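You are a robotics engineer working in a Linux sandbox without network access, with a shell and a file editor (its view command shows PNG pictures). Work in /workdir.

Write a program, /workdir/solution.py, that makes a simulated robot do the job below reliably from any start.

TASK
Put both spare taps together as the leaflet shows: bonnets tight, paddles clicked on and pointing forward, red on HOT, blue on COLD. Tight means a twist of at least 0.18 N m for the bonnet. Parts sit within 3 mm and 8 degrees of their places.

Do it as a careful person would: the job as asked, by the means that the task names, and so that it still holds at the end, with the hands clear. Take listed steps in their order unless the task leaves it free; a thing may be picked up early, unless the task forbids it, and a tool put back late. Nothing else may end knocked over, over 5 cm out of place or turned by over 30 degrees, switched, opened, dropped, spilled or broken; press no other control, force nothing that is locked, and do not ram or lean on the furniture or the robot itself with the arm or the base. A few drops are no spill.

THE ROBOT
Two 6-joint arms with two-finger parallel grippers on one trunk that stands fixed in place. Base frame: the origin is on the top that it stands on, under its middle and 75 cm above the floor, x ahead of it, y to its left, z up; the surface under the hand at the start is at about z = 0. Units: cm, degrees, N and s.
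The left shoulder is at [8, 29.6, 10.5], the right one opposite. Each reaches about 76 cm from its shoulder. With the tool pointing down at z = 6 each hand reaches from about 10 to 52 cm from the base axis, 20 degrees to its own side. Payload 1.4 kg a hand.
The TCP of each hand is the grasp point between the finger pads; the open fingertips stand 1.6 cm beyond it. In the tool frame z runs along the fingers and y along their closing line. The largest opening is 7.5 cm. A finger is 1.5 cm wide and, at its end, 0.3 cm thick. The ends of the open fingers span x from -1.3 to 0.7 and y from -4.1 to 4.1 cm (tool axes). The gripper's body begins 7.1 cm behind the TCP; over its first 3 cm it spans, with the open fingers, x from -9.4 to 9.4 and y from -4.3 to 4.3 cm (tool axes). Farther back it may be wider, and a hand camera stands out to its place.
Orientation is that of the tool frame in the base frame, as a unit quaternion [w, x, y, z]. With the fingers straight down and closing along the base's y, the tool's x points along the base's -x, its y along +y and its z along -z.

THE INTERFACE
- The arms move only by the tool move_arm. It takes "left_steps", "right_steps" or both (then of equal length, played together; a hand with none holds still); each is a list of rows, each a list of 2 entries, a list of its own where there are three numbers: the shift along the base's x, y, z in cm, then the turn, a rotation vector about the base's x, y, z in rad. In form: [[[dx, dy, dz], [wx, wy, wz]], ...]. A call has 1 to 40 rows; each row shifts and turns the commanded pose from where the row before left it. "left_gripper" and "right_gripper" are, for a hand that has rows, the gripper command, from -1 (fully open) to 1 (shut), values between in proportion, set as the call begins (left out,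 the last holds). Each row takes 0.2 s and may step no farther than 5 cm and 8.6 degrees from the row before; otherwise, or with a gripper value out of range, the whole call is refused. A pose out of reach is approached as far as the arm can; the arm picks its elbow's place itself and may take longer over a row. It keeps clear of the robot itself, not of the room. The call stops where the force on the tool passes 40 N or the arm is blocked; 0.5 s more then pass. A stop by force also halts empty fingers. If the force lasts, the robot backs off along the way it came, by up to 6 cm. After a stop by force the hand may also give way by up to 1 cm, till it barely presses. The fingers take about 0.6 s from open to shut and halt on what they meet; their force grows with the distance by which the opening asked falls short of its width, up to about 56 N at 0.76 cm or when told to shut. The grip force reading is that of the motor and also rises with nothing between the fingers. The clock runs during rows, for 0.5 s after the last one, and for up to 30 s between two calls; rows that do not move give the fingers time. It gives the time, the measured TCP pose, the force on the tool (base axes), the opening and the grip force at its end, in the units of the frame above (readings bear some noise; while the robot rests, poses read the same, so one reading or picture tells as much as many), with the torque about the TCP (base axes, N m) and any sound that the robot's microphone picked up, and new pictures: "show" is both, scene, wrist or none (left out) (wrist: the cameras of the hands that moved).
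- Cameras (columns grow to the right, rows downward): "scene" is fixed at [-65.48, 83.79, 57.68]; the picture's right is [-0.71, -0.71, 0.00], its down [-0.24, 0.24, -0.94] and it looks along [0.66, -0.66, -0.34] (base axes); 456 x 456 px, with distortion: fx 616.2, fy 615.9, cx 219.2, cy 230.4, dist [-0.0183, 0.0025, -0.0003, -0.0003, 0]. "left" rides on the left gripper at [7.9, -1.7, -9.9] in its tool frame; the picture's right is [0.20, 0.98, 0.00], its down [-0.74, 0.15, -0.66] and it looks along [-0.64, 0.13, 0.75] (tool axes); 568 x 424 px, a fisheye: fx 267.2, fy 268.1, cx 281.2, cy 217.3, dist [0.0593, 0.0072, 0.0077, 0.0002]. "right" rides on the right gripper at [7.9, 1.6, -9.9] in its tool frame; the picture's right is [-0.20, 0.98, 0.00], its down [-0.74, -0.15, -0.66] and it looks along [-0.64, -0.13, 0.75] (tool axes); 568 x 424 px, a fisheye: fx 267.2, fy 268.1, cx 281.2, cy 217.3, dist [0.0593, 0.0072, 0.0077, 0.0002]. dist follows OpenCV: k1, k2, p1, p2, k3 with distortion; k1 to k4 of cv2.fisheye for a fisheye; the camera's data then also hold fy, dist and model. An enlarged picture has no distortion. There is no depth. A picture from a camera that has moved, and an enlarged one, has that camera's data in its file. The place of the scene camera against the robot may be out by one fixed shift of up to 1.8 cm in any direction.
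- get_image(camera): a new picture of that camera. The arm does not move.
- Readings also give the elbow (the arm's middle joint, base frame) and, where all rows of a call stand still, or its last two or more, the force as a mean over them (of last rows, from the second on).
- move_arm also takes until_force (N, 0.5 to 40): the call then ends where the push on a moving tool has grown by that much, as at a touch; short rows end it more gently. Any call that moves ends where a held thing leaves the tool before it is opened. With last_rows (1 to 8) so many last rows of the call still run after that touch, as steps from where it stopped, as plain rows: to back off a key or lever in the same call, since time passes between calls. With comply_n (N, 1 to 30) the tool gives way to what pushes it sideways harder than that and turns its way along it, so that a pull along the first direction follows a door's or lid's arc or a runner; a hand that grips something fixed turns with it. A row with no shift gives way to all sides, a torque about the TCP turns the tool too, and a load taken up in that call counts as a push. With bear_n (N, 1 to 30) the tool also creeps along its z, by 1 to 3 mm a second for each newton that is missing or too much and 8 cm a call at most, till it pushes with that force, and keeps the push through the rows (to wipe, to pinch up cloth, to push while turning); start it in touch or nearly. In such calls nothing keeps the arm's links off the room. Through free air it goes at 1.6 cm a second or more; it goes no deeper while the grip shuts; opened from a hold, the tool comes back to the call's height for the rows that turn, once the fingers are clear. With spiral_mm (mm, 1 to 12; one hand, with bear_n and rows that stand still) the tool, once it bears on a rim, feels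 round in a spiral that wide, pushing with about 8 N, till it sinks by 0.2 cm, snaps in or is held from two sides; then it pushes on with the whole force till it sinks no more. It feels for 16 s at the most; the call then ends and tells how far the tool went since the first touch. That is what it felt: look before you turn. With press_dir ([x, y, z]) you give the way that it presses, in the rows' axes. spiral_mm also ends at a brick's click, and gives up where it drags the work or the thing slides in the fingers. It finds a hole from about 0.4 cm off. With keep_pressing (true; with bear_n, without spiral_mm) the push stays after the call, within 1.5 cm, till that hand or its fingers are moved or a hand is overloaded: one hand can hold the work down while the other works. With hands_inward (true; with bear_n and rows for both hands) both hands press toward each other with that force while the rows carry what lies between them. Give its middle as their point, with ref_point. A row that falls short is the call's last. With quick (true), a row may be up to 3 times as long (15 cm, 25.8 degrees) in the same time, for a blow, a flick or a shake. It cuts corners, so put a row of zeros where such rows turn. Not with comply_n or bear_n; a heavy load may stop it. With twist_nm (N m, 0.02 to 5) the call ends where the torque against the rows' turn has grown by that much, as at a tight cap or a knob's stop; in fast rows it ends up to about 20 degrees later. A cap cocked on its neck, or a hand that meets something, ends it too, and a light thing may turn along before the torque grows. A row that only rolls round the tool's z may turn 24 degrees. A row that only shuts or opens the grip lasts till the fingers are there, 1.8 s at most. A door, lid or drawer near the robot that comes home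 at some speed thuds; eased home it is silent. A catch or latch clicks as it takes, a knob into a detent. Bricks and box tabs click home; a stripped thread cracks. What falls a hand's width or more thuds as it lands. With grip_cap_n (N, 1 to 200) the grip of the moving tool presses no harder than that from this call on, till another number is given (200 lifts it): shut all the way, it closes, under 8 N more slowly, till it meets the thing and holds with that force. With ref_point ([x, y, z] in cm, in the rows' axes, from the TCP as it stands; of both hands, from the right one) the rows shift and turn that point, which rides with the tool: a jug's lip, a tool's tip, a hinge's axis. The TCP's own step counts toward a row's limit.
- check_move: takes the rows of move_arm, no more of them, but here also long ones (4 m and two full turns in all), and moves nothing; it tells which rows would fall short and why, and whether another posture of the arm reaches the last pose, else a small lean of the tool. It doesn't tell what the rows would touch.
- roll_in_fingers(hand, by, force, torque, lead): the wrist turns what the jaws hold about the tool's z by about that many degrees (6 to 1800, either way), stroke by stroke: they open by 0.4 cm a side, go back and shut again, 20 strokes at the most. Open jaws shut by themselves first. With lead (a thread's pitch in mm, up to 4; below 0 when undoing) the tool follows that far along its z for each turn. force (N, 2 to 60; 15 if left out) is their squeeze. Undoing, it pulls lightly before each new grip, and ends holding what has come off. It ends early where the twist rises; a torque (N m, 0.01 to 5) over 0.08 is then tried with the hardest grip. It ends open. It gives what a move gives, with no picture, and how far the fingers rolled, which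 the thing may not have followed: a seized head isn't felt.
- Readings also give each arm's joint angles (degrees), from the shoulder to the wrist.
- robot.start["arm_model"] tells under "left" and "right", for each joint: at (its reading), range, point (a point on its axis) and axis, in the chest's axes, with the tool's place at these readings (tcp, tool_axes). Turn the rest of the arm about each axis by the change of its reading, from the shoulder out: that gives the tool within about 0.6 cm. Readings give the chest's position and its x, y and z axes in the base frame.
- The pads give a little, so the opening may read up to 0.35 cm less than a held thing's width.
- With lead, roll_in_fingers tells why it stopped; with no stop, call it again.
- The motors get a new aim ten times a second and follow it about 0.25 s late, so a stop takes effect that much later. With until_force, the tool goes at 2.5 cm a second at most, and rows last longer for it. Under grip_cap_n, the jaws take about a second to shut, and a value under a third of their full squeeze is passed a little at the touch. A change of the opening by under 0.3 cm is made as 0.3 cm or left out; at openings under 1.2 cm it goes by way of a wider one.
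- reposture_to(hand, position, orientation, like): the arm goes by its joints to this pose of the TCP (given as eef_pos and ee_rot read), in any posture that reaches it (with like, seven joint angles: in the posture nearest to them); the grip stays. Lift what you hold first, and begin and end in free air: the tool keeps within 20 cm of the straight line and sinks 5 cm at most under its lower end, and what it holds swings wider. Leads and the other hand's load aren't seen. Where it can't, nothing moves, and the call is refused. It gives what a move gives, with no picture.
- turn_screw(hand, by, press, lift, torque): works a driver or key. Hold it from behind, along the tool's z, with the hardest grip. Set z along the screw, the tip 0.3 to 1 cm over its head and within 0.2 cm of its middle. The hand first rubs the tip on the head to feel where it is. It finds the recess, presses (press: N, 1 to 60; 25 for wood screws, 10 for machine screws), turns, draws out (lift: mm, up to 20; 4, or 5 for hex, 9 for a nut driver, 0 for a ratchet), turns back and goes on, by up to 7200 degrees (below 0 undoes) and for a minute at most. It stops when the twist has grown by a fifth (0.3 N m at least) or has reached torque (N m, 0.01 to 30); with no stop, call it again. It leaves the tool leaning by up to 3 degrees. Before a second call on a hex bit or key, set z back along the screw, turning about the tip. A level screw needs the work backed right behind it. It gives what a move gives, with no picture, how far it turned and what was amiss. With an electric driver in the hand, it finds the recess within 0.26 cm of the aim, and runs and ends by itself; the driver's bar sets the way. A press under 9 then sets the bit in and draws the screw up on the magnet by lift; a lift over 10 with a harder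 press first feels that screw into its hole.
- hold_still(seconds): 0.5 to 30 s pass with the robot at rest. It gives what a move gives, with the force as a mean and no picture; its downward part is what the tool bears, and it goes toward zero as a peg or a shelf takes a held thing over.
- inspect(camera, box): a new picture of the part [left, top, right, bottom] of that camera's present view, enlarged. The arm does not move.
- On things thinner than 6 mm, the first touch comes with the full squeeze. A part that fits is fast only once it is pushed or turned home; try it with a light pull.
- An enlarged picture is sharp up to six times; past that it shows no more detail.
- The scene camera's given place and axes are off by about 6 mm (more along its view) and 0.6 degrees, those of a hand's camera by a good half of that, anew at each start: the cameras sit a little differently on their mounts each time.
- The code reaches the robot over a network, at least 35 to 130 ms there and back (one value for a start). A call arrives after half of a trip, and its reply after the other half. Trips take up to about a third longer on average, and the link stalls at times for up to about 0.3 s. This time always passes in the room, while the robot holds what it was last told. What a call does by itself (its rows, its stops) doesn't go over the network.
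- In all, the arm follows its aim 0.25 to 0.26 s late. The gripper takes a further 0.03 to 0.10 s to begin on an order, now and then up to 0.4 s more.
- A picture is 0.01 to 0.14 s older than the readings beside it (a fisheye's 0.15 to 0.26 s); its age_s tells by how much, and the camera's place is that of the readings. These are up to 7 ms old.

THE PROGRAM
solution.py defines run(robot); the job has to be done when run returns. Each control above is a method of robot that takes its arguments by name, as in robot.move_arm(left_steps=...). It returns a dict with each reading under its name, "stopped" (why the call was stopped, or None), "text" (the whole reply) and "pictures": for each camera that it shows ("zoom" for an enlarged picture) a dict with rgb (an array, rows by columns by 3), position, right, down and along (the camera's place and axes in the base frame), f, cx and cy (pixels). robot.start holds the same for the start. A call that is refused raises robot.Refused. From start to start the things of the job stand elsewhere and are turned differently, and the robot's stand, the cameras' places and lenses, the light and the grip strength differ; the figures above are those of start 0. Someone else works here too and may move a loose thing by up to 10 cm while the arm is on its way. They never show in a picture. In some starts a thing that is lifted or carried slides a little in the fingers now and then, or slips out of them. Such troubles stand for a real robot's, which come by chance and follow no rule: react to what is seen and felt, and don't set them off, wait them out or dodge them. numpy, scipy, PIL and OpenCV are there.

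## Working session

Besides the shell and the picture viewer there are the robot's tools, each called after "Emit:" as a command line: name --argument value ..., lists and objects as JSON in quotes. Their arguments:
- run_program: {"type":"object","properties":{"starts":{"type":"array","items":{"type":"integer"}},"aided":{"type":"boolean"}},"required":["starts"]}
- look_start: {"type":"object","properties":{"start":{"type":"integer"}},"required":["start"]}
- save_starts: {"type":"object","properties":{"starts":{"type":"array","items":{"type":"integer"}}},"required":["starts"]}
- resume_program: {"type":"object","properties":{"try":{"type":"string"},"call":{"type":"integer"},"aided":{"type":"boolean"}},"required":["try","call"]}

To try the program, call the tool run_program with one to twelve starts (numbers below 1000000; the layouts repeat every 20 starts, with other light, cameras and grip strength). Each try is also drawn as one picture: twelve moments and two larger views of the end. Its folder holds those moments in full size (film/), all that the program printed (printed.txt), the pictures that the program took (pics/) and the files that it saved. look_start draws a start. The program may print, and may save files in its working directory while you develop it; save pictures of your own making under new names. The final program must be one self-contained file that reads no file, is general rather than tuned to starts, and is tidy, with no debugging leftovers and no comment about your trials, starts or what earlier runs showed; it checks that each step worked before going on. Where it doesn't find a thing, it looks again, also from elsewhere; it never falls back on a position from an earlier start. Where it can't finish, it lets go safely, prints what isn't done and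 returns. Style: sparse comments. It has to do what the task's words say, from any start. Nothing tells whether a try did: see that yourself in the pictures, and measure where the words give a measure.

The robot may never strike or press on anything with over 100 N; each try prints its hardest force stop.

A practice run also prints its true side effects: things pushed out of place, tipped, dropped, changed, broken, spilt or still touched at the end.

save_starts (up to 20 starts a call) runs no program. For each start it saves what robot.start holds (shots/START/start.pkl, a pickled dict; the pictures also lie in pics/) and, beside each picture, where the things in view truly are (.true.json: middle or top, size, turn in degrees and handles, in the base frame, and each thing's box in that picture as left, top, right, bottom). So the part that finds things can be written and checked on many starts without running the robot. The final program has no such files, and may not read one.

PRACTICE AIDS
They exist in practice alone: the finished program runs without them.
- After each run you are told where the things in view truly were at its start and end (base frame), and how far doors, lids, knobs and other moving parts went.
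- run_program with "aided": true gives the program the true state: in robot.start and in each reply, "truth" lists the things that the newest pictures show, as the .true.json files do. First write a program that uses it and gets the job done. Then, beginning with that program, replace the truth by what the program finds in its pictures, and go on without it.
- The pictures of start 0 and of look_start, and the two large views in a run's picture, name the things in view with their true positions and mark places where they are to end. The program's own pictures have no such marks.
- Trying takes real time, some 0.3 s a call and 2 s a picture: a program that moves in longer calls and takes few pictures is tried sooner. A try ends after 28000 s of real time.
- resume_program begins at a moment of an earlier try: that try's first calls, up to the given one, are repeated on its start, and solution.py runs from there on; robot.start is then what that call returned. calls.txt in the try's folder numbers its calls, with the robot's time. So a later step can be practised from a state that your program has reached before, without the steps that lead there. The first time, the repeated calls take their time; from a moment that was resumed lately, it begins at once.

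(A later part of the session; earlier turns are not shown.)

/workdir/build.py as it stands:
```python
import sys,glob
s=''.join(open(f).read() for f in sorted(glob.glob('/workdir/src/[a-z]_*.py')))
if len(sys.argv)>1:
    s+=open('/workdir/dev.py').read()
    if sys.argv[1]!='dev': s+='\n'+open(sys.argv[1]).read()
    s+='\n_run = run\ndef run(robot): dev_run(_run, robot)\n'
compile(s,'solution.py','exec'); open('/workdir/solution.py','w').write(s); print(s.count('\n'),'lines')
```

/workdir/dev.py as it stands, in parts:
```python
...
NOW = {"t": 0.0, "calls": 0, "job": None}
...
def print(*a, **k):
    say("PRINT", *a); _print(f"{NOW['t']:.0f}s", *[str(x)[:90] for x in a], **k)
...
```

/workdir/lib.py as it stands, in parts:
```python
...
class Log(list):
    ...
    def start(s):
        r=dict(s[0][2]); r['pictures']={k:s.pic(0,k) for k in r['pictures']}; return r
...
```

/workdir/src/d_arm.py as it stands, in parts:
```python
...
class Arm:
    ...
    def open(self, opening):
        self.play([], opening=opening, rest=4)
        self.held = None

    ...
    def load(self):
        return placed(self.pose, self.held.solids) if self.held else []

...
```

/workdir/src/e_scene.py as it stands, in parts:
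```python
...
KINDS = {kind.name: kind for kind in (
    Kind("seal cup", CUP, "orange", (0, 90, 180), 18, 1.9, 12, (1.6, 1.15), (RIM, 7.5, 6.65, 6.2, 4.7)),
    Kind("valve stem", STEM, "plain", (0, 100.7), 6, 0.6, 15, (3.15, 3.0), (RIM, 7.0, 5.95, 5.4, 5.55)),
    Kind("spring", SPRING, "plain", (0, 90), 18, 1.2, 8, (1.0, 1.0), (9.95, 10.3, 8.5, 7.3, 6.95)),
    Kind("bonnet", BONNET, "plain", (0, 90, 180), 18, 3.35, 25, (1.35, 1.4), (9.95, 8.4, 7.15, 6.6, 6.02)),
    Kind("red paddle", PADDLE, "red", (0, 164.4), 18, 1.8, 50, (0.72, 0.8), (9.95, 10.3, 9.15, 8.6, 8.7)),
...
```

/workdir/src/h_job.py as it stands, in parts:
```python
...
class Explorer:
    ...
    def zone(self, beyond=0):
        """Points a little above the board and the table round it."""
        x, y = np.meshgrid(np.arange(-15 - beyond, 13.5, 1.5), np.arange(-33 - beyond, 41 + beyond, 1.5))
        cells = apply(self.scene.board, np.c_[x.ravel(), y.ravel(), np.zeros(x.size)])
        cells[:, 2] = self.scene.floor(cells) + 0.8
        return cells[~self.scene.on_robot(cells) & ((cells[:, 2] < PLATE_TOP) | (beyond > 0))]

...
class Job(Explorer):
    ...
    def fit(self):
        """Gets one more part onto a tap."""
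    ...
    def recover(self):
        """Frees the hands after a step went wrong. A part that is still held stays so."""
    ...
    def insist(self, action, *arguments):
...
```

```bash
cd /workdir && sed -n 1155,1270p solution.py; sed -n 1396,1550p solution.py; grep -n "def travel" -A28 solution.py; cat dev.py
```

```text
def seeds(view, scene, blocks):
    """Pixels round which sharp edges run all ways that the board does not explain, or colour shows."""
    step = 0.16
    frame = np.array([(0, 0), (1, 0), (0, 1), (1, 1)]) * view.size
    corners = apply(inv(scene.board), view.on_plane(frame, BOARD_TOP))[:, :2].clip((-24, -50), (14.5, 50))
    x, y = np.meshgrid(*(np.arange(a, b + step, step) for a, b in zip(corners.min(0), corners.max(0))))
    points = apply(scene.board, np.dstack([x, y, np.full(x.shape, BOARD_TOP)]))
    uv = view.project(points)
    free = view.inside(uv) & ~scene.on_robot(points)
    studs = [s for thing in scene.studs() for s in thing.solids]
    free[free] = ~hidden(points[free], view.eye, view.blocks + blocks + studs, 0.3)
    labelled = np.all(np.abs(apply(inv(scene.holder), view.on_plane(uv, PLATE_TOP))[..., :2] + (3.7, 0)) < (1.2, 8.1), -1)
    coloured = free & ~labelled & (norm(chroma(view.sample(uv, 1.5))) > 0.35)
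    busy = 0.15 * cv2.GaussianBlur(1.0 * coloured, (0, 0), 0.8 / step)
    for sigma in (1.0, 1.5):
        grain = view.grain(sigma, fine=True)
        edges = view.sample(uv, 0, np.dstack([grain, norm(grain)]) * (norm(grain) ** 2)[..., None])
        edges = cv2.GaussianBlur(edges * free[..., None], (0, 0), 0.55 / step)
        busy += (edges[..., 2] - 0.75 * norm(edges[..., :2])) / 2
    peaks = (busy >= cv2.dilate(busy, np.ones((11, 11)))) & (busy > 0.05)
    return uv[peaks][np.argsort(-busy[peaks])[:24]]


def refine(view, kind, T, doubt, blocks=(), reaches=(8, 6, 4, 3, 3)):
    """Fits a resting thing. doubt is in its place (level, in height), its yaw and its tilt."""
    level, height, yaw, tilt = doubt
    if kind.round and abs(T[2, 2]) > 0.9:
        yaw = 1e-3
    spread = carried(inv(T) @ pose(p=apply(T, kind.middle)), [level, level, height, tilt, tilt, yaw])
    return fit([view], kind.shape, T, spread, reaches, blocks)[0]


def slid(view, shape, T, middle, reach, blocks=()):
    """A pose shifted on the level by up to about reach, to where the shape meets the picture's edges best."""
    centre = apply(T, middle)
    scale = view.scale(centre)
    sigma = (1.0 if shape.wiry else 2.0) + 0.5 * (scale > 35)
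    shift, support = view.slide(shape, T, 8 * np.ceil(reach * scale / 8), blocks, sigma)
    return shifted(T, view.on_plane(view.project(centre) + shift, centre[2]) - centre), support


def judged(view, kind, T, blocks):
    agreement = view.agreement(kind.shape, T, blocks, kind.shape.blur)
    uv = view.outline(kind.shape, T, blocks)[1]
    spots = len(np.unique(np.round(uv / (0.14 * view.scale(T[:3, 3]))), axis=0))
    return Thing(kind, T, agreement.mean(), (agreement.mean() - kind.least + 0.15) * spots * (0.5 if kind.shape.wiry else 1))


def match(view, scene, kind, pixel, lean, blocks):
    """The Thing of a kind, resting at a lean, that best explains the edges near a pixel, or None."""
    point = scene.grounded(view.on_plane(pixel, scene.floor(view.on_plane(pixel, 1.0)) + min(kind.height / 2, 1.3)))
    tries = [slid(view, kind.shape, kind.resting(R, point), kind.middle, kind.radius + 0.2, blocks) for R in kind.postures(lean)]
    found = []
    for T, support in sorted(tries, key=lambda pair: -pair[1])[:14 if kind.shape is CUP else 3]:
        if support > 0.6 * kind.least:
            centre = apply(T, kind.middle)
            lift = scene.floor(apply(T, kind.grips[1] * UP)) - point[2]
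            T = shifted(T, view.on_plane(view.project(centre), centre[2] + lift) - centre)
            T = slid(view, kind.shape, T, kind.middle, 0.3, blocks)[0]
            T = refine(view, kind, T, (0.5, 0.12, 0.15, 0.002 if kind.round else 0.05), blocks, (12, 9, 6, 4, 3)[2 * kind.round:])
            thing = judged(view, kind, T, blocks)
            if thing.score > kind.least and covers(view, thing, pixel, 0.4):
                tint = tint_names(view.tint(kind.shape, T, blocks))
                if tint == kind.tint or (tint, kind.shape) in (("green", STEM), ("green", SPRING)):
                    found.append(thing)
    return strongest(found)


def covers(view, thing, pixel, margin):
    return hidden(view.on_plane(pixel, -1.0)[None], view.eye, thing.solids, margin)[0]


def shown(view, thing, blocks):
    """The share of a thing that a view would show."""
    points = apply(thing.T, thing.kind.skin)
    return np.mean(view.inside(view.project(points)) & ~hidden(points, view.eye, view.blocks + blocks, 0.0))


def sight(view, scene, wanted=None):
    """All the parts that an enlarged view shows. A wanted kind is looked for on the holder's plate as well."""
    erase_board(view, scene)
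    found, blocks = [], scene.blocks()
    for pixel in seeds(view, scene, blocks[1:] if wanted else blocks):
        if any(covers(view, thing, pixel, 0.25) for thing in found):
            continue
        patch = pixel + 0.6 * view.scale(view.on_plane(pixel, 1.0)) * np.mgrid[-1:1:7j, -1:1:7j].reshape(2, -1).T
        names = tint_names(chroma(view.sample(patch, 1.5)))
        tints = [t for t in ("orange", "red", "blue") if np.mean(names == t) > 0.15] or ["plain"]
        kinds = [kind for kind in KINDS.values() if kind.tint in tints]
        if wanted and scene.floor(view.on_plane(pixel, PLATE_TOP), 0.5) == PLATE_TOP:
            kinds = [wanted]
        hiding = blocks + [s for thing in found for s in thing.solids]
        best = None
        for lying in (False, True):
            if best is None or best.score < best.kind.least + 0.15:
                best = strongest([best] + [match(view, scene, kind, pixel, lean, hiding)
                                           for kind in kinds for lean in kind.leans if (np.sin(lean) > 0.5) == lying])
        if best and scene.floor(best.middle) == PLATE_TOP and best.score < best.kind.least + 0.13:
            continue
        if best and not any(norm(best.middle - other.middle) < 1.0 for other in found + scene.studs()):
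            found.append(best)
    return [t for t in found if (shown(view, t, blocks) > 0.6 or t.evidence > 45) and not scene.on_robot(t.middle)]


def relocate(view, scene, thing, reach):
    """A resting thing as a close view shows it near where it was, or None."""
    kind, T = thing.kind, thing.T
    erase_board(view, scene)
    blocks = scene.blocks() + [s for other in scene.things if other is not thing and other.score > 0.6 for s in other.solids]
    T = slid(view, kind.shape, T, kind.middle, reach, blocks)[0]
    T = refine(view, kind, T, (0.5, 0.05 if kind.shape.wiry else 0.2, 0.15, 0.002 if kind.round else 0.06), blocks)
    seen = judged(view, kind, T, blocks)
    return seen if seen.score > max(0.75 * kind.least, 0.31 * abs(T[2, 2])) else None


    def lifted(self, arm, way, z):
        """A way raised toward a height, as far as the arm reaches."""
        path = []
        for T in way:
            T = self.scene.above(arm, T, z - T[2, 3])
            T = next((U for U in (shifted(T, -d * UP) for d in (0, 0.4, 1, 2)) if arm.reaches(U, DEG)), None)
            if T is None:
                return []
            path.append(T)
        return between(way[0], path[0]) + path[1:] + between(path[-1], way[-1])

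    def lookout(self, arm, point, roll=0.0):
        """A pose from which the hand's camera sees a point clear of the fingers."""
        yaw, points = heading(point - arm.base) + roll, self.scene.obstacles()
        for pitch, z in itertools.product(np.array([0, 12, 24, 36]) * DEG, (16, 14)):
            R = tool_turn(yaw, pitch)
            lens = R @ arm.drawn_mount[:3, 3]
            reach = (z + lens[2]) * np.tan(pitch + 20 * DEG)
            c = arm.polar(pose(R, np.r_[point[:2] - reach * np.array([np.cos(yaw), np.sin(yaw)]) - lens[:2], z]))
            T = arm.unpolar(np.r_[c[0], max(c[1], 20.5), c[2:]])
            if c[1] < 31 and arm.reaches(T) and self.scene.room(arm, T, points, finger_sweep(0.0, 7.5)) > 1:
                return T
        return None


def holds(thing, yaws, skews, sways):
    """The ways to hold a resting part: tool poses, each with the part in the tool's axes and a cost."""
    kind, T = thing.kind, thing.T
    lean = angle(T[:3, 2], UP)
    standing = np.sin(lean) < 0.5
    if not kind.round:
        level = T[:3, :3] @ turn([0, 0 if lean < 1 else -kind.leans[1], 0])
        frames = [(T, level @ turn(np.pi * UP), 0.0), (T, level, 1.5)]
        skews = [skew for skew in skews if abs(skew) < 1]
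    elif standing:
        frames = [(pose(turn(yaw * UP) @ turn([0, np.pi * (lean > 1), 0]), T[:3, 3]), turn(yaw * UP), 0.0) for yaw in yaws]
        skews = sways = [0]
    else:
        ends = [(T[:3, 2], T[:3, 3])] + [(-T[:3, 2], apply(T, kind.height * UP))] * kind.shape.wiry
        frames = []
        for (axis, foot), s in itertools.product(ends, (1, -1)):
            level = turn(heading(s * axis) * UP)
            frames.append((pose(level @ turn([0, s * angle(axis, UP), 0]), foot), level, 0.0))
    for (T, level, cost), pitch, skew, sway in itertools.product(frames, PITCHES, skews, sways):
        R = level @ tool_turn(skew, pitch)
        anchor = (0.5 * np.sin(pitch) * standing - 0.25 * (cost > 0), 0, 1.15)
        grip = apply(T, UP * (kind.middle[2] if abs(skew) > 1 else kind.grips[int(lean > 0.8)]))
        G = pose(R, grip - R @ anchor)
        swayed = about(pose(p=grip), sway * np.cross(R[:, 1], UP)) @ G
        yield swayed, Thing(kind, inv(G) @ T), cost + abs(pitch) / (20 * DEG) + 2 * (skew != 0) + 1.5 * (sway != 0)


def askew(held):
    """Whether a part lies across the fingers, so that it can only be put down again."""
    return abs(held.T[1, 2 * held.kind.round]) > 0.2


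def simplest(steps):
    """The best of the Steps that steps(relays) gives, with no more relays than it takes to get an easy one."""
    found = []
    for relays in range(4):
        found += filter(None, steps(relays))
        if found and (relays or min(step.cost for step in found) < 5):
            return min(found, key=lambda step: step.cost)
    raise Trouble("no way found to get the part onto a tap")


class Plan:
    """Finds how a part gets onto one of some taps, by way of as few places to put it down as possible."""

    def __init__(self, scene, arms, kind, taps, source=None, setbacks=0):
        self.scene, self.arms, self.kind, self.taps, self.source = scene, arms, kind, taps, source
        self.least, self.margin = (0.0, 0.7) if setbacks < 4 else (-0.15, 0.0)
        self.whim, self.dice = min(0.6 * setbacks, 2.0), np.random.default_rng(setbacks)
        self.points = scene.obstacles(skip=source)
        self.blocks = scene.blocks()
        self.fingers = finger_sweep(kind.width, kind.gape)
        self.known = {}

    def remembered(self, find, arm, thing, relays):
        key = (find.__name__, arm, relays, *np.round(thing.T[:3].ravel() * 12))
            self.known[key] = find(arm, thing, relays)

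    def strain(self, arm, G):
        """How far a pose lies from the arm's comfort; infinite out of reach. After setbacks, chance varies the choice."""
        p = G[:3, 3] - arm.base
        radius, roll = np.hypot(*p[:2]), abs(wrap(yaw_of(G) - heading(p)))
        if radius > 56 or not arm.reaches(G):
            return np.inf
        stretch = max(radius - 32, 20 - radius, 0) / 8
        return 0.5 * roll + 3 * max(roll - 100 * DEG, 0) + stretch + self.whim * self.dice.random()

    def tip_height(self, G):
        tips = apply(G, np.vstack([FINGERTIP + [0, y * self.kind.gape / 2, 0] for y in (1, -1)]))
        return (tips[:, 2] - self.scene.floor(tips)).min()

    def off_floor(self, G):
        return shifted(G, np.clip(0.15 - self.tip_height(G), 0, 0.55) * UP)

    def squeeze(self, arm, G, rise=LOW_HOVER):
        """How tight the straight way down to a pose is; infinite where it is barred or out of reach."""
        room = self.tip_height(G) + 0.6
        if room < 0.66 or not arm.reaches(shifted(G, rise * UP)):
            return np.inf
        for up in (0, rise / 2, rise):
            room = min(room, self.scene.room(arm, shifted(G, up * UP), self.points, self.fingers))
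            if room < self.least:
                return np.inf
        return 5 * max(0.65 - room, 0)

    def cheapest(self, options, price, more=0.05):
        """The best Step that price makes of the options. Each begins with its cost so far; more is sure to be added."""
        best = None
        for cost, *option in sorted(options, key=lambda option: option[0]):
            if cost >= (best.cost - more if best else np.inf):
                break
            step = price(cost, *option)
            if step and step.cost < (best.cost if best else np.inf):
                if self.spared(step):
                    best = step
        return best

    def spared(self, step):
        return step.arm.spares_itself([self.scene.above(step.arm, step.G), step.G][step.tap is not None:], self.margin)

    def pickup(self, arm, thing, relays):
        """The best grasp of a resting part, with one arm or (None) either."""
        def price(cost, arm, G, held):
            width = self.kind.gape - 0.6 if askew(held) else self.kind.width + 0.05
            own = clearance(apply(held.T, self.kind.skin), finger_sweep(width, self.kind.gape))
            if own < -0.04 or not (relays or self.remembered(self.onward, arm, held, 0)):
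                return None
            part, G = G @ held.T, self.off_floor(G)
            held = Thing(self.kind, inv(G) @ part)
            cost += self.squeeze(arm, G)
            onward = cost < np.inf and self.remembered(self.onward, arm, held, relays)
            if not onward:
                return None
            eyes = [apply(G, arm.drawn_mount[:3, 3]) + up * UP for up in (0, HOVER)]
            unseen = sum(hidden(thing.middle[None], eye, self.blocks, 0.6)[0] for eye in eyes)
            return Step(cost + onward.cost + 3 * unseen, arm, G, held, source=thing)

        options, skews = [], SKEWS if relays and thing is self.source else [0]
        for hand in [arm] if arm else self.arms:
            yaws = heading(thing.middle - hand.base) + np.arange(-120, 121, 15) * DEG
            sways = SWAYS if norm(thing.middle - hand.base) < 17 else [0]
            options += [(cost + self.strain(hand, G), hand, G, held) for G, held, cost in holds(thing, yaws, skews, sways)]
        return self.cheapest(options, price, 0.3 + (RELAY + 2) * relays)

    def onward(self, arm, held, relays):
        return self.putdown(arm, held, relays) if relays else self.fitting(arm, held)

1640:    def travel(self, arm, goal, opening=None):
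1641-        for other in self.arms:
1642-            if other is not arm:
1643-                self.park(other)
1644-        arm.move(self.router.route(arm, goal, max(arm.opening, opening or 0)), rest=2, opening=opening)
1645-
1646-    def rise(self, arm, by=HOVER):
1647-        arm.move(arm.line(self.scene.above(arm, arm.pose, by)))
1648-
1649-    def learn(self, arm):
1650-        """Corrects the arm's model by a look at the board."""
1651-        self.calibration.forget_nudge(arm)
1652-        view, landmarks = arm.look(), self.scene.landmarks()
1653-        blocks = arm.load
1654-        see = functools.partial(self.calibration.see_board, arm, view, landmarks, blocks)
1655-        if any(self.sightings.values()):
1656-            settled = self.sightings[arm] > 1
1657-            fitted = (settled and see()) or see(swivel(view, landmarks, self.scene.board, 22 if settled else 45, blocks))
1658-        else:
1659-            match, guess = find_labels(view, (28, -5), (12, 35))
1660-            if match < 0.5:
1661-                return False
1662-            self.calibration.place = np.r_[guess[:2, 3], heading(guess[:3, 0])]
1663-            fitted = see(guess)
1664-        self.sightings[arm] += fitted
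1665-        self.follow_holder(view, blocks)
1666-        return fitted
1667-
1668-    def follow_holder(self, view, blocks):

# ---------------------------------------------------------------- DEV
import pickle, time, traceback
np.set_printoptions(precision=2, suppress=True, linewidth=200)
LOG = []
TRACE = open("trace.txt", "w"); BLOB = open("blob.bin", "wb")
NOW = {"t": 0.0, "calls": 0, "job": None}
def say(*a):
    TRACE.write(f"[{len(LOG) - 1} c{NOW['calls']} {NOW['t']:.0f}s] " + " ".join(f"{x:.2f}" if isinstance(x, float) else str(x) for x in a) + "\n"); TRACE.flush()
_print = print
def print(*a, **k):
    say("PRINT", *a); _print(f"{NOW['t']:.0f}s", *[str(x)[:90] for x in a], **k)
def _pack(reply):
    r = dict(reply); pics = {}
    for k, p in (r.get("pictures") or {}).items():
        p = dict(p); png = cv2.imencode(".png", np.ascontiguousarray(p.pop("rgb")), [cv2.IMWRITE_PNG_COMPRESSION, 1])[1]
        p["at"] = (BLOB.tell(), len(png)); BLOB.write(png.tobytes()); BLOB.flush(); pics[k] = p
    r["pictures"] = pics
    return r
_call = Link.call
def _logged(self, name, **k):
    if not LOG: LOG.append(("start", {}, _pack(self.robot.start)))
    NOW["calls"] += 1
    try:
        r = _call(self, name, **k)
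    except Trouble as e:
        LOG.append(("refused", k, {"why": str(e), "pictures": {}})); say("REFUSED", e); raise
    LOG.append((name, k, _pack(r)))
    NOW["t"] = self.last["time_s"]
    if r.get("stopped") or r.get("heard"): say("  stop/heard:", str(r.get("stopped"))[:70], r.get("heard"))
    return r
Link.call = _logged
def note(tag, **k):
    LOG.append(("note", dict(k, tag=tag), {"pictures": {}}))
_view = Arm.view
def _noted(self, picture):
    v = _view(self, picture)
    if picture is not self.lens:
        v.index = len(LOG) - 1
        LOG[-1][2]["view"] = dict(arm=self.name, T=v.T.copy(), tool=self.pose, x=self.x.copy(), opening=self.opening, q=self.joints, read=self.read_pose, t=self.link.last['time_s'], held=self.held and (self.held.kind.name, self.held.T.copy()), state=NOW["job"] and _state(NOW["job"], False), drawn=[])
    return v
Arm.view = _noted
def _draw(view, name, T):
    LOG[view.index][2]["view"]["drawn"].append((name, T.copy()))
_see = Calibration.see_board
def _seen(self, arm, view, shape, blocks=(), guess=None):
    before = view.T.copy(); ok = _see(self, arm, view, shape, blocks, guess)
    e = gap(before @ inv(arm.mount()), arm.pose); ag = view.agreement(shape, self.board, blocks)
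    LOG[view.index][2]["view"].update(T=view.T.copy(), tool=arm.pose, x=arm.x.copy(), board=self.board, ok=ok, moved=e, support=ag.mean(), n=len(ag))
    say("  board", view.index, arm.name, ok, float(ag.mean()), len(ag), "moved mm/deg", e[:3] * 10, e[3:] / DEG)
    return ok
Calibration.see_board = _seen
def _pack_thing(t): return t and (t.kind.name, t.T.copy(), t.score, t.evidence, t.trust, t.misses)
def _unpack_thing(p):
    if not p: return None
    t = Thing(KINDS[p[0]], p[1], p[2], p[3]); t.trust, t.misses = p[4:]; return t
def _state(job, full=True):
    s = dict(place=job.calibration.place.copy(), things=[_pack_thing(t) for t in job.scene.things], fitted={n: [k.name for k in l] for n, l in job.scene.fitted.items()}, hob=job.scene.holder_on_board.copy())
    if full:
        s.update(x=[a.x for a in job.arms], held=[_pack_thing(a.held) for a in job.arms], shut=[a.shut for a in job.arms], P=job.calibration.P, tight=job.tight, calls=NOW["calls"],
                 last={k: v for k, v in job.link.last.items() if k != "pictures"}, start=NOW["start"], sweeps=job.sweeps, lost=job.lost)
    return s
def _restore(job, s):
    job.calibration.place = s["place"]; job.scene.things = [_unpack_thing(t) for t in s["things"]]; job.scene.holder_on_board = s["hob"]
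    job.scene.fitted = {n: [KINDS[k] for k in l] for n, l in s["fitted"].items()}
    if "x" in s:
        job.calibration.P = s["P"]; job.tight = s["tight"]; job.sweeps = s["sweeps"]; job.lost = s["lost"]; job.link.last.update(s["last"]); NOW["calls"] = s["calls"]
        for a, x, h, sh in zip(job.arms, s["x"], s["held"], s["shut"]): a.x, a.held, a.shut = x, _unpack_thing(h), sh; job.sightings[a] = 5
def _lean(T): return round(float(angle(T[:3, 2], UP) / DEG))
def _desc(t): return t and f"{t.kind.name} {t.middle} lean {_lean(t.T)} yaw {heading(t.T[:3, 0] if abs(t.T[2, 2]) > .5 else t.T[:3, 2]) / DEG:.0f} sc {t.score:.2f}"
def _wrap(owner, name, before=None, after=None):
    f = owner[name] if isinstance(owner, dict) else getattr(owner, name)
    def g(*a, **k):
        if before: before(*a, **k)
        r = f(*a, **k)
        if after: after(r, *a, **k)
        return r
    if isinstance(owner, dict): owner[name] = g
    else: setattr(owner, name, g)
_G = globals()
def _ck(job, action, *a):
    NOW["job"] = job; pickle.dump(_state(job), open(f"ck{NOW['calls']}.pkl", "wb")); say("==== insist", action.__name__, [job.due().name] if action.__name__ == "fit" else [x for x in a if not isinstance(x, np.ndarray)])
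_wrap(Job, "insist", _ck)
_wrap(Job, "survey", None, lambda r, job, *a, **k: [say("  map", _desc(t), "trust", round(t.trust)) for t in job.scene.things])
def _step(s): return f"{s.arm.name} cost {s.cost:.1f} G {s.G[:3, 3]} yaw {yaw_of(s.G) / DEG:.0f} pitch {pitch_of(s.G) / DEG:.0f} {s.tap or ''}"
_wrap(Job, "choose", None, lambda r, *a, **k: say(" choose", _step(r), _desc(r.source)))
_wrap(Job, "insert", lambda job, step: say(" insert", _step(step)))
_wrap(Job, "put_down", lambda job, step: say(" put_down", _step(step)))
_wrap(Job, "recover", lambda job: say(" recover"))
_wrap(Job, "search", lambda job, kind, *a: say(" search", kind.name))
def _after_relocate(r, view, scene, thing, reach):
    say("  relocate", view.index, _desc(r), r and (r.middle - thing.middle) * 10); _draw(view, thing.kind.name, (r or thing).T)
_wrap(_G, "relocate", None, _after_relocate)
def _after_sight(r, view, scene, *a):
    for t in r: _draw(view, t.kind.name, t.T)
    say("  sight", view.index, "; ".join(f"{t.kind.name} {t.score:.2f}" for t in r))
_wrap(_G, "sight", None, _after_sight)
def _before_held(view, arm, *a, **k): NOW["held"] = arm.held.T.copy()
def _after_held(r, view, arm, *a, **k):
    T = arm.held.T; d = gap(pose(p=apply(NOW["held"], arm.held.kind.middle)) @ pose(NOW["held"][:3, :3]), pose(p=arm.held.middle) @ pose(T[:3, :3]))
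    say("  held", view.index, r, float(arm.held.score), "open", arm.opening, "mid", arm.held.middle, "moved", (arm.held.middle - apply(NOW["held"], arm.held.kind.middle)) * 10, rotvec(T[:3, :3] @ NOW["held"][:3, :3].T) / DEG); _draw(view, arm.held.kind.name, arm.pose @ T)
_wrap(_G, "find_held", _before_held, _after_held)
def _after_tap(r, view, scene, name, tap, *a):
    arm = next(a for a in NOW["job"].arms if a.name == LOG[view.index][2]["view"]["arm"])
    if r is None:
        say("  tap", view.index, name, "NONE"); _draw(view, "tap", tap); return
    say("  tap", view.index, name, "moved", (r - tap)[:3, 3] * 10, "part", arm.held and (inv(r) @ arm.pose @ arm.held.T)[:3, 3] * 10, "lean", arm.held and (arm.pose @ arm.held.T)[:2, 2] / DEG); _draw(view, "tap", r)
_wrap(_G, "find_tap", None, _after_tap)
def _after_bonnet(r, view, name, tap):
    say("  bonnet", view.index, name, "moved", (r[0] - tap)[:3, 3] * 10, "height", float(r[1])); _draw(view, "tap", r[0]); _draw(view, "bonnet", shifted(r[0], r[1] * UP))
_wrap(_G, "find_bonnet", None, _after_bonnet)
def _after_on(r, view, scene, kind, name, tap):
    say("  on_tap", view.index, r and ((inv(tap) @ r.T)[:3, 3], round(float(r.score), 2), "lean", _lean(r.T), "yaw", round(float(heading(-(inv(tap) @ r.T)[:3, 0]) / DEG), 1)))
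    if r: _draw(view, kind.name, r.T)
_wrap(_G, "find_on_tap", None, _after_on)
_wrap(Arm, "lower", None, lambda r, arm, *a, **k: say("  lower left", float(r), "z", float(arm.pose[2, 3]), "F", arm.reading("contact_force")))
_wrap(Arm, "close", None, lambda r, arm, *a, **k: say("  close", arm.opening, arm.reading("finger_force"), "F", arm.reading("contact_force")))
def _before_ease(arm, asked):
    if 77 * DEG < arm.joints[3] < asked - 2 * DEG: say("  WRIST STOP", arm.name, arm.joints / DEG, "asked", float(asked / DEG), "offset", float(arm.x[3] / DEG))
_wrap(Arm, "ease_wrist", _before_ease)
def resume(robot, path):
    s = pickle.load(open(path, "rb")); NOW["start"] = s["start"]
    class R: start = s["start"]
    job = Job(R); job.link.robot = robot; _restore(job, s); NOW["job"] = job
    LOG.append(("start", {}, _pack(s["start"])))
    job.calibrate = lambda: None; first = job.survey
    def survey(*a, **k): job.survey = first
    if s["things"] or any(s["fitted"].values()): job.survey = survey
    return job
def dev_run(body, robot):
    t0 = time.time(); c0 = time.process_time(); NOW["start"] = robot.start
    try:
        body(robot)
    except Exception:
        say(traceback.format_exc()); _print(traceback.format_exc()[-600:])
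    finally:
        print("real", round(time.time() - t0), "cpu", round(time.process_time() - c0), "calls", NOW["calls"])
        pickle.dump(LOG, open("log.pkl", "wb"))
```

```bash
cd /workdir && cat > t100.py <<'E'
import cv2, numpy as np, glob, os, json
d='runs/041_start455/pics/'
fs=sorted(glob.glob(d+'*.png'))
names=[os.path.basename(f)[:-4] for f in fs]
print(names[-110:])
pick=[n for n in names if 'zoom' in n][-30:]
ims=[]
for n in pick:
    im=cv2.imread(d+n+'.png'); im=cv2.resize(im,(250,250),interpolation=cv2.INTER_AREA); cv2.putText(im,n,(3,14),0,0.5,(0,255,255),1); ims.append(im)
cv2.imwrite('m455.png',np.vstack([np.hstack(ims[i:i+6]) for i in range(0,30,6)]))
print(open(d+'577_zoom.json').read()[:600]); print(open(d+'576_right.json').read()[:600])
E
timeout 60 python3 t100.py
```

```text
['413_right', '414_zoom', '415_zoom', '416_zoom', '418_right', '419_zoom', '420_zoom', '421_zoom', '425_left', '426_zoom', '427_zoom', '428_zoom', '431_left', '432_zoom', '433_zoom', '437_right', '438_zoom', '439_zoom', '440_zoom', '442_right', '443_zoom', '444_zoom', '445_zoom', '447_right', '448_zoom', '449_zoom', '451_right', '452_zoom', '454_right', '455_zoom', '456_zoom', '457_zoom', '460_right', '461_zoom', '462_zoom', '463_zoom', '465_right', '466_zoom', '468_right', '469_zoom', '470_zoom', '472_right', '473_zoom', '478_left', '479_zoom', '480_zoom', '481_zoom', '483_left', '484_zoom', '485_zoom', '489_right', '490_zoom', '492_right', '493_zoom', '494_zoom', '495_zoom', '497_right', '498_zoom', '499_zoom', '500_zoom', '503_right', '504_zoom', '505_zoom', '508_right', '509_zoom', '510_zoom', '513_right', '514_zoom', '516_right', '517_zoom', '518_zoom', '519_zoom', '521_right', '522_zoom', '525_right', '526_zoom', '527_zoom', '530_right', '531_zoom', '532_zoom', '533_zoom',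 '535_right', '536_zoom', '537_zoom', '538_zoom', '540_right', '541_zoom', '545_left', '546_zoom', '547_zoom', '549_zoom', '553_right', '554_zoom', '556_right', '557_zoom', '558_zoom', '559_zoom', '561_right', '562_zoom', '564_right', '565_zoom', '567_right', '568_zoom', '569_zoom', '570_zoom', '572_right', '573_zoom', '574_zoom', '576_right', '577_zoom']
{"position": [7.54, -11.51, 25.96], "right": [0.085, 0.9963, 0.0007], "down": [0.7356, -0.0633, 0.6745], "along": [0.6721, -0.0568, -0.7383], "f": 497.1, "cx": 528.9, "cy": 581.3, "age_s": 0.171}
{"position": [7.54, -11.51, 25.96], "right": [0.085, 0.9963, 0.0007], "down": [0.7356, -0.0633, 0.6745], "along": [0.6721, -0.0568, -0.7383], "f": 267.2, "cx": 281.2, "cy": 217.3, "fy": 268.1, "dist": [0.0593, 0.0072, 0.0077, 0.0002], "model": "fisheye", "age_s": 0.174}
```

View /workdir/m455.png

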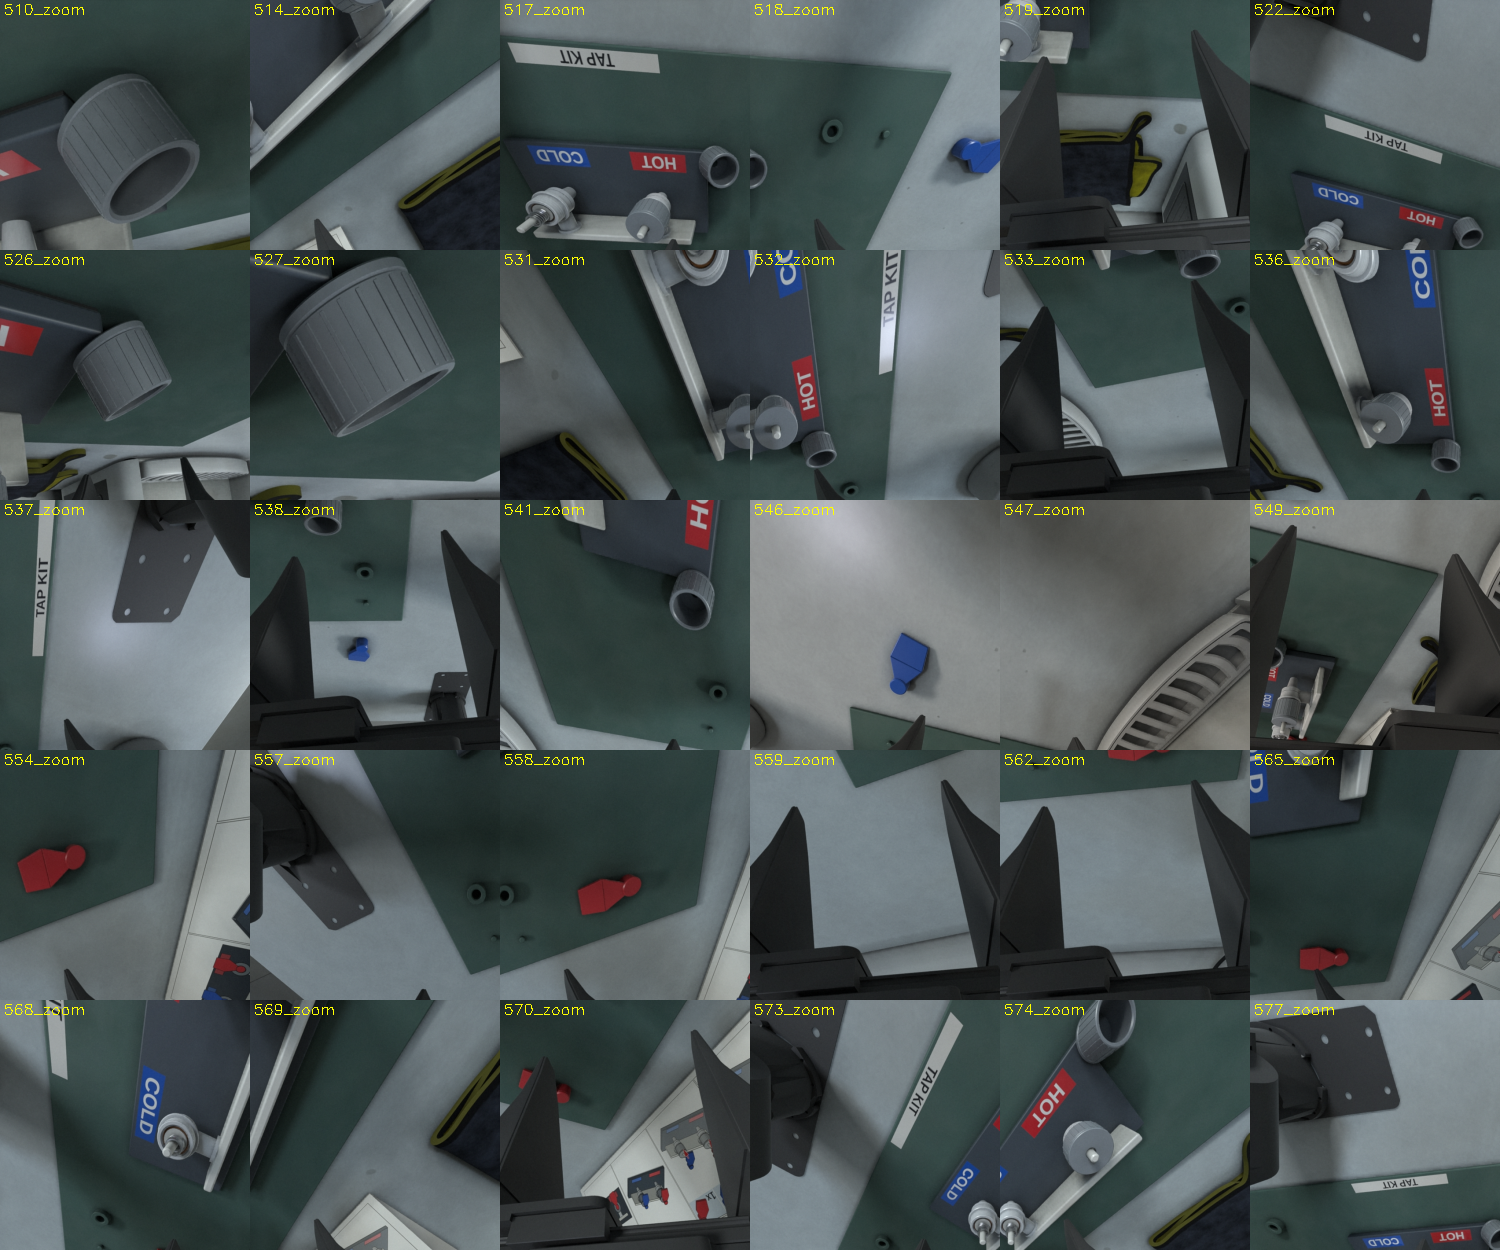

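```bash
cd /workdir && sed -n 1618,1640p solution.py; sed -n 1668,1740p solution.py; sed -n 400,470p solution.py; sed -n 800,820p solution.py; cat exp/cups.py | head -30; grep -n "BONNET =" -A6 solution.py; grep -n "^HOLDER_SOLIDS" -A3 solution.py
```

```text
class Explorer:
    """Moves the arms about, keeps them calibrated, and finds the parts."""

    def __init__(self, robot):
        self.link = Link(robot)
        self.arms = [Arm(self.link, name) for name in ("right", "left")]
        self.calibration = Calibration(self.arms)
        self.scene = Scene(self.calibration)
        self.router = Router(self.scene)
        self.sightings = {arm: 0 for arm in self.arms}
        self.sweeps = 0
        self.lost = None  # where a part that has gone missing was last

    def perch(self, arm, swing, radius=21.0, z=16.0, roll=0):
        """An upright pose, swung by so many degrees toward the other arm."""
        return arm.unpolar(np.r_[-arm.side * swing * DEG, radius, z, roll * DEG, 0, 0, 0])

    def park(self, arm):
        goal = self.perch(arm, -22, z=14.5)
        if norm(arm.pose[:3, 3] - goal[:3, 3]) > 3:
            arm.move(self.router.route(arm, goal, arm.opening))

    def travel(self, arm, goal, opening=None):
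    def follow_holder(self, view, blocks):
        """Finds the holder anew if its labels are not where they were."""
        labels, holder = Shape([LABELS]), self.scene.holder
        agreement = view.agreement(labels, holder, blocks + self.scene.blocks()[1:])
        if len(agreement) > 90 and agreement.mean() < 0.3:
            match, guess = find_labels(view, holder[:2, 3], (12, 12))
            if match > 0.5:
                T = fit([view], labels, guess, [0.5, 0.5, 0.001, 0.001, 0.001, 0.05], (6, 4, 3, 2), blocks)[0]
                self.scene.holder_on_board = inv(self.scene.board) @ T

    def check_camera(self, arm):
        """Finds how the camera sits on the hand, with the table behind the open fingers."""
        for swing in (-10, 10, -25, 25):
            arm.move(arm.arc(arm.pose, self.perch(arm, swing, z=14.5)), rest=2, opening=7.5)
            views = [arm.look()] + [arm.zoom(apply(arm.pose, (0, s * 3.75, 0.3)), 2.4) for s in (1, -1)]
            if self.calibration.see_fingers(arm, views) > 0.4:
                return
        raise Trouble(f"the {arm.name} camera does not show the fingers")

    def find_board(self):
        for arm in self.arms:
            for swing in (45, 20, 65, -5, -25):
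                arm.move(arm.arc(arm.pose, self.perch(arm, swing)), rest=2)
                if self.learn(arm):
                    return
            arm.move(arm.arc(arm.pose, self.perch(arm, -10, z=14.5)))
        raise Trouble("the tap holder is nowhere to be seen")

    def calibrate(self):
        if not any(self.sightings.values()):
            for arm in self.arms:
                self.check_camera(arm)
            self.find_board()
        for arm in self.arms:
            x, y, _ = apply(self.scene.holder, (-3.5, 0, 0))
            point = np.array([x, np.clip(y, arm.base[1] - 26, arm.base[1] + 26), 0])
            for roll in (0, 35, -35, 15, -15, 50, -50):
                goal = self.router.lookout(arm, point, roll * DEG) if self.sightings[arm] < 3 else None
                if goal is not None:
                    self.travel(arm, goal)
                    self.learn(arm)
        self.calibration.fix_board()

    def sweep(self, cells, least):
        """Yields enlarged views till they have covered the cells, as far as the cameras can."""
        options, roll = [], (0, 30, -30, 55, -55)[self.sweeps % 5]
        self.sweeps += 1
        perches = [(swing, 20.5, 16) for swing in range(-45, 91, 15)] + [(swing, 28, 14.5) for swing in range(-45, 76, 15)]
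        for arm, perch in itertools.product(self.arms, perches):
            T = self.perch(arm, *perch, roll)
            if arm.reaches(T) and self.scene.room(arm, T, self.scene.obstacles(), finger_sweep(0.0, 7.5)) > 1:
                view = View(arm.lens, T @ arm.mount(), placed(T, hand_solids(7.5)))
                uv = view.project(cells)
                shown = ~hidden(cells, view.eye, view.blocks + self.scene.blocks(), 0.4)
                options.append((arm, T, [shown & np.all((uv > np.add(f[:2], 12)) & (uv < np.subtract(f[2:], 12)), 1) for f in FRAMES]))
        unseen, chosen = np.ones(len(cells), bool), []
        while options:
            arm, T, covers = max(options, key=lambda option: (np.any(option[2], 0) & unseen).sum())
            frames = [f for f, cover in zip(FRAMES, covers) if (cover & unseen).sum() >= least]
            if not frames:
                break
            chosen.append((arm, T, frames))
            unseen &= ~np.any(covers, 0)
        chosen.sort(key=lambda c: (-c[0].side, c[0].polar(c[1])[0]))
        for arm, T, frames in chosen:
            self.travel(arm, T, 7.5)
            self.learn(arm)
            for frame in frames:
                yield arm.enlarge(frame)

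    def zone(self, beyond=0):
        """Points a little above the board and the table round it."""
        x, y = np.meshgrid(np.arange(-15 - beyond, 13.5, 1.5), np.arange(-33 - beyond, 41 + beyond, 1.5))
            xx, yy, xy = (gx * gx).mean(2), (gy * gy).mean(2), (gx * gy).mean(2)
            floor = 6 * np.median(xx + yy) + (0.7 / sigma) ** 2
            if fine:
                xx, yy, xy = (cv2.GaussianBlur(c, (0, 0), 1.5 * sigma) for c in (xx, yy, xy))
            grain = np.dstack([xx - yy, 2 * xy]) / (xx + yy + floor)[..., None]
            self.cache[sigma, fine] = grain - self.known * (grain * self.known).sum(2, keepdims=True).clip(0)
        return self.cache[sigma, fine]

    def outline(self, shape, T, blocks=()):
        """The edge samples of a shape at pose T that this picture shows, with pixels and normals."""
        edges = shape.edges(apply(inv(T), self.eye))
        world = moved(T, edges)
        uv = self.project(world[:, :3])
        t = unit(self.project(world[:, :3] + 0.01 * world[:, 3:6]) - uv)
        ok = self.inside(uv)
        ok[ok] = ~hidden(world[ok, :3], self.eye, self.blocks + list(blocks), 0.06)
        return edges[ok], uv[ok], np.c_[t[ok, 1], -t[ok, 0]]

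    def snap(self, kinds, uv, n, reach):
        """Offsets along the normals to the nearest good edges, and where there is one."""
        s = np.arange(-reach - 1.5, reach + 1.51, 0.5)
        along = uv[:, None] + s[:, None] * n[:, None]
        t = (n[:, ::-1] * [1, -1])[:, None] * (1 if self.fisheye else 2)
        rgb = sum(self.sample(along + k * t, 0.7 if self.fisheye else 0.9) for k in (-1, 0, 1)) / 3
        d = (rgb[:, 3:] - rgb[:, :-3]) / 1.5
        mixes = np.array([[1 / 3, 1 / 3, 1 / 3], [1, -0.5, -0.5], [-0.5, -0.5, 1], [0, 0, 0], [0, 0, 0]])
        g = np.where((kinds == ANY)[:, None], norm(d) / 3 ** 0.5, np.einsum("isc,ic->is", d, mixes[kinds.astype(int)]))
        s = s[1:-2] + 0.25
        peak = (g[:, 1:-1] >= g[:, 2:]) & (g[:, 1:-1] > g[:, :-2]) & (g[:, 1:-1] > 1.3)
        merit = peak * np.sqrt(g[:, 1:-1].clip(0)) * np.exp(-0.5 * (s[1:-1] / (0.6 * reach)) ** 2)
        i, rows = merit.argmax(1) + 1, np.arange(len(uv))
        a, b, c = g[rows, i - 1], g[rows, i], g[rows, i + 1]
        return s[i] + 0.25 * (a - c) / np.minimum(a - 2 * b + c, -1e-6), peak.any(1)

    def agreement(self, shape, T, blocks=(), sigma=1.0):
        """For each edge sample of a shape, how well the picture follows it: up to 1."""
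        edges, uv, n = self.outline(shape, T, blocks)
        if len(uv) < 12:
            return np.zeros(1)
        grain, fine = self.sample(uv, 0, self.grain(sigma, shape.wiry)), edges[:, 6] == TEXTURE
        if fine.any() and not shape.wiry:
            grain[fine] = self.sample(uv[fine], 0, self.grain(1.0, True))
        return grain[:, 0] * (n[:, 0] ** 2 - n[:, 1] ** 2) + grain[:, 1] * 2 * n[:, 0] * n[:, 1]

    def support(self, shape, T, blocks=(), sigma=1.0):
        return float(self.agreement(shape, T, blocks, sigma).mean())

    def tint(self, shape, T, blocks=()):
        """The median colour within a shape's outline, less its brightness."""
        uv = self.outline(shape, T, blocks)[1]
        pairs = np.random.default_rng(0).integers(len(uv), size=(2, 150))
        return np.median(chroma(self.sample(uv[pairs].mean(0), 1.5)), 0)

    def slide(self, shape, T, reach, blocks=(), sigma=1.5):
        """The best shift in the picture, up to reach pixels, of a shape's outline, and its support."""
        _, uv, n = self.outline(shape, T, blocks)
        if len(uv) < 12:
            return np.zeros(2), 0.0
        reach, step = int(reach), max(1, int(sigma))
        key = (sigma, shape.wiry, reach)
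        if key not in self.cache:
            self.cache[key] = [np.pad(c, reach) for c in cv2.split(self.grain(sigma, shape.wiry))]
        cos, sin = self.cache[key]
        skip = len(uv) // 160 + 1
        total = 0
        for (u, v), (a, b) in zip(np.round(uv[::skip]).astype(int), n[::skip].astype(np.float32)):
            cut = np.s_[v:v + 2 * reach + 1:step, u:u + 2 * reach + 1:step]
            total = total + cos[cut] * (a * a - b * b) + sin[cut] * (2 * a * b)
        v, u = np.unravel_index(total.argmax(), total.shape)
        return np.array([u, v]) * step - reach, float(total.max() / len(uv[::skip]))



class Link:
    """The robot with its latest readings."""

    def __init__(self, robot):
        self.robot, self.last = robot, dict(robot.start)
        self.snapped = False  # whether a paddle has been heard to snap on and not to pop off again

    def call(self, name, **arguments):
        try:
            reply = getattr(self.robot, name)(**arguments)
        except self.robot.Refused as refusal:
            raise Trouble(f"{name} was refused: {refusal}") from None
        if name != "check_move":
            self.last.update(reply)
        heard = str(reply.get("heard"))
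        if "snap" in heard or "pop" in heard:
            self.snapped = "pop" not in heard
        return reply

def run(robot):
    job = Job(robot)
    job.insist(job.calibrate); job.insist(job.survey, job.zone(), 8)
    while job.due().shape is CUP and job.patience > 0:
        job.insist(job.fit)
313:BONNET = round_shape([(1.38, 0.04), (1.69, 0.02), (1.695, 2.55), (1.645, 2.61), (0.373, 2.575),
314-                      (0.373, 2.575, 0.06, TEXTURE), (1.69, 2.28, 0.1, TEXTURE)], [(1.69, 0.02, 2.55)])
315-PADDLE = paddle_shape()
316-TAP = round_shape([(0.993, 7.0), (1.116, RIM), (1.299, RIM), (1.351, 7.07), (1.548, 5.926), (1.601, 5.876),
317-                   (1.601, 5.675), (1.349, 4.234)], [(1.351, 5.926, 7.0), (1.601, 5.675, 5.876), (1.349, 4.234, 5.675)])
318-SOCKET = round_shape([(1.0, 0.0), (1.0, 0.82), (0.5, 0.82)], [(1.0, 0.0, 0.82)])
319-PEG = round_shape([(0.3, 0.0), (0.3, 0.6)], [(0.3, 0.0, 0.6)])
261:HOLDER_SOLIDS = [box(-5, 5, -10, 10, 0, PLATE_TOP - 0.08), box(2.9, 3.8, -8.5, 8.5, 0, 5.85)] + [
262-    solid for x, y, _ in TAPS.values()
263-    for solid in (cylinder(1.35, 4.2, RIM, x, y), cylinder(1.65, 5.75, 6.05, x, y),
264-                  cylinder(0.55, 2.6, 4.2, x, y), box(x, 3, y - 0.7, y + 0.7, 4.2, 5.6))]
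```

Emit:
save_starts --starts '[455]'

```text
shots/455: start.pkl, pics/000_scene.true.json, pics/000_right.true.json, pics/000_left.true.json
```

```bash
cd /workdir && cat > exp/r455.py <<'E'
def run(robot):
    class R: start = {**pickle.load(open("/workdir/shots/455/start.pkl", "rb")), **{k: v for k, v in robot.start.items() if k not in ("pictures", "arm_model")}}
    job = Job(R); job.link.robot = robot; NOW["job"] = job; NOW["start"] = R.start
    K = list(KINDS.values())
    job.scene.fitted = {"HOT": K[:4], "COLD": K[:3]}; job.tight.add("HOT")
    job.insist(job.calibrate); job.insist(job.survey, job.zone(), 8)
    job.lost = np.array([26., -14, 10]); job.patience = 2
    for _ in range(2):
        try:
            job.fit(); break
        except Trouble as t:
            print(t); job.recover()
E
python3 build.py exp/r455.py; sed -n 380,430p runs/041_start455/calls.txt | tr '\n' ';'
```

```text
2289 lines
380 602.3 s get_image;381 602.5 s inspect;382 603.4 s inspect;383 604.4 s inspect;384 609.0 s move_arm;385 609.1 s get_image;386 609.3 s inspect;387 610.1 s inspect;388 611.1 s check_move;389 615.5 s move_arm;390 618.3 s move_arm;391 618.4 s get_image;392 618.5 s inspect;393 619.4 s inspect;394 620.4 s inspect;395 623.3 s move_arm;396 623.3 s get_image;397 623.5 s inspect;398 624.5 s inspect;399 625.9 s inspect;400 628.8 s move_arm;401 628.8 s get_image;402 629.0 s inspect;403 630.5 s inspect;404 633.9 s move_arm;405 634.0 s get_image;406 634.1 s inspect;407 638.6 s move_arm;408 638.8 s get_image;409 639.0 s inspect;410 640.3 s inspect;411 641.3 s inspect;412 645.2 s move_arm;413 645.2 s get_image;414 645.4 s inspect;415 647.7 s inspect;416 649.4 s inspect;417 653.7 s move_arm;418 653.8 s get_image;419 654.0 s inspect;420 658.0 s move_arm;421 658.0 s get_image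;422 658.2 s inspect;423 661.3 s inspect;424 667.8 s move_arm;425 667.8 s get_image;426 668.0 s inspect;427 675.2 s move_arm;428 675.4 s check_move;429 680.6 s move_arm;430 680.7 s get_image;
```

Emit:
resume_program --try "041_start455" --call 412

```text
start 455: the program ran to its end; ended at 837 s after 72 calls; force stops 0; side effects: none; picture: runs/043_start455/film.png
truly, at the start (base frame, cm): seal cup middle [19.1, -20.9, 1.5], turned 3.0 degrees; valve stem middle [24.6, 1.2, 2.7], turned 130.0 degrees; spring middle [30.2, 13.7, 0.7], turned 81.0 degrees; seal cup middle [25.9, -47.4, 1.5], turned -23.0 degrees; valve stem middle [20.4, -33.3, 2.7], turned 14.0 degrees; spring middle [24.9, -41.3, 1.2], turned 77.0 degrees; bonnet middle [28.1, -8.7, 1.8], turned -78.0 degrees; red paddle middle [31.5, -46.5, 1.3], turned -90.0 degrees; bonnet middle [29.7, -40.5, 1.8], turned 47.0 degrees; blue paddle middle [22.3, 13.0, 0.8], turned 168.0 degrees; red hot water paddle middle [45.4, 20.1, 20.0], turned to -0.0 degrees (shut 0.0, open 20.0); blue cold water paddle middle [45.0, 9.8, 20.0], turned to -0.0 degrees (shut 0.0, open 20.0); drip tray grille middle [48.2, 15.2, 2.8], turned -92.0 degrees; drip tray middle [48.2, 15.2, 1.9], turned -92.0 degrees; water dispenser middle [59.0, 14.7, 19.3], turned -92.0 degrees; tap holder middle [28.5, -23.0, 3.8], turned -90.0 degrees
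truly, at the end (base frame, cm): valve stem middle [28.3, -28.0, 7.7], turned 85.0 degrees; valve stem middle [28.3, -18.0, 7.7], turned 74.0 degrees; spring middle [28.4, -28.1, 7.7], turned 126.0 degrees; bonnet middle [24.6, -11.7, 2.4], turned -4.0 degrees; red paddle middle [31.4, -46.5, 1.3], turned -90.0 degrees; bonnet middle [28.3, -18.0, 7.3], turned 91.0 degrees; blue paddle middle [22.3, 13.0, 0.8], turned 168.0 degrees; tap holder middle [28.5, -23.0, 3.8], turned -90.0 degrees; tap kit board middle [28.5, -23.0, 0.7], turned -90.0 degrees; red hot water paddle middle [45.4, 20.1, 20.0], turned to -0.0 degrees (shut 0.0, open 20.0); blue cold water paddle middle [45.0, 9.8, 20.0], turned to -0.0 degrees (shut 0.0, open 20.0); grey and yellow cloth middle [57.3, -12.7, 1.1], its own corners [[49.1, -6.0, 0.3], [44.2, -5.5, 0.3], [55.0, -2.2, 0.3], [48.2, -9.5, 0.8]], 32% lying open; drip tray grille middle [48.2, 15.2, 2.8], turned -92.0 degrees; drip tray middle [48.2, 15.2, 1.9], turned -92.0 degrees; water dispenser middle [59.0, 14.7, 19.3], turned -92.0 degrees
truly, parts that move: red hot water paddle turns from 0 (shut) to 20 (open) degrees: -0 at the start, -0 to -0 on the way, -0 at the end; blue cold water paddle turns from 0 (shut) to 20 (open) degrees: -0 at the start, -0 to -0 on the way, -0 at the end
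756s the bonnet is not where it was
836s the bonnet is not where it was
837s real 460 cpu 215 calls 72
```

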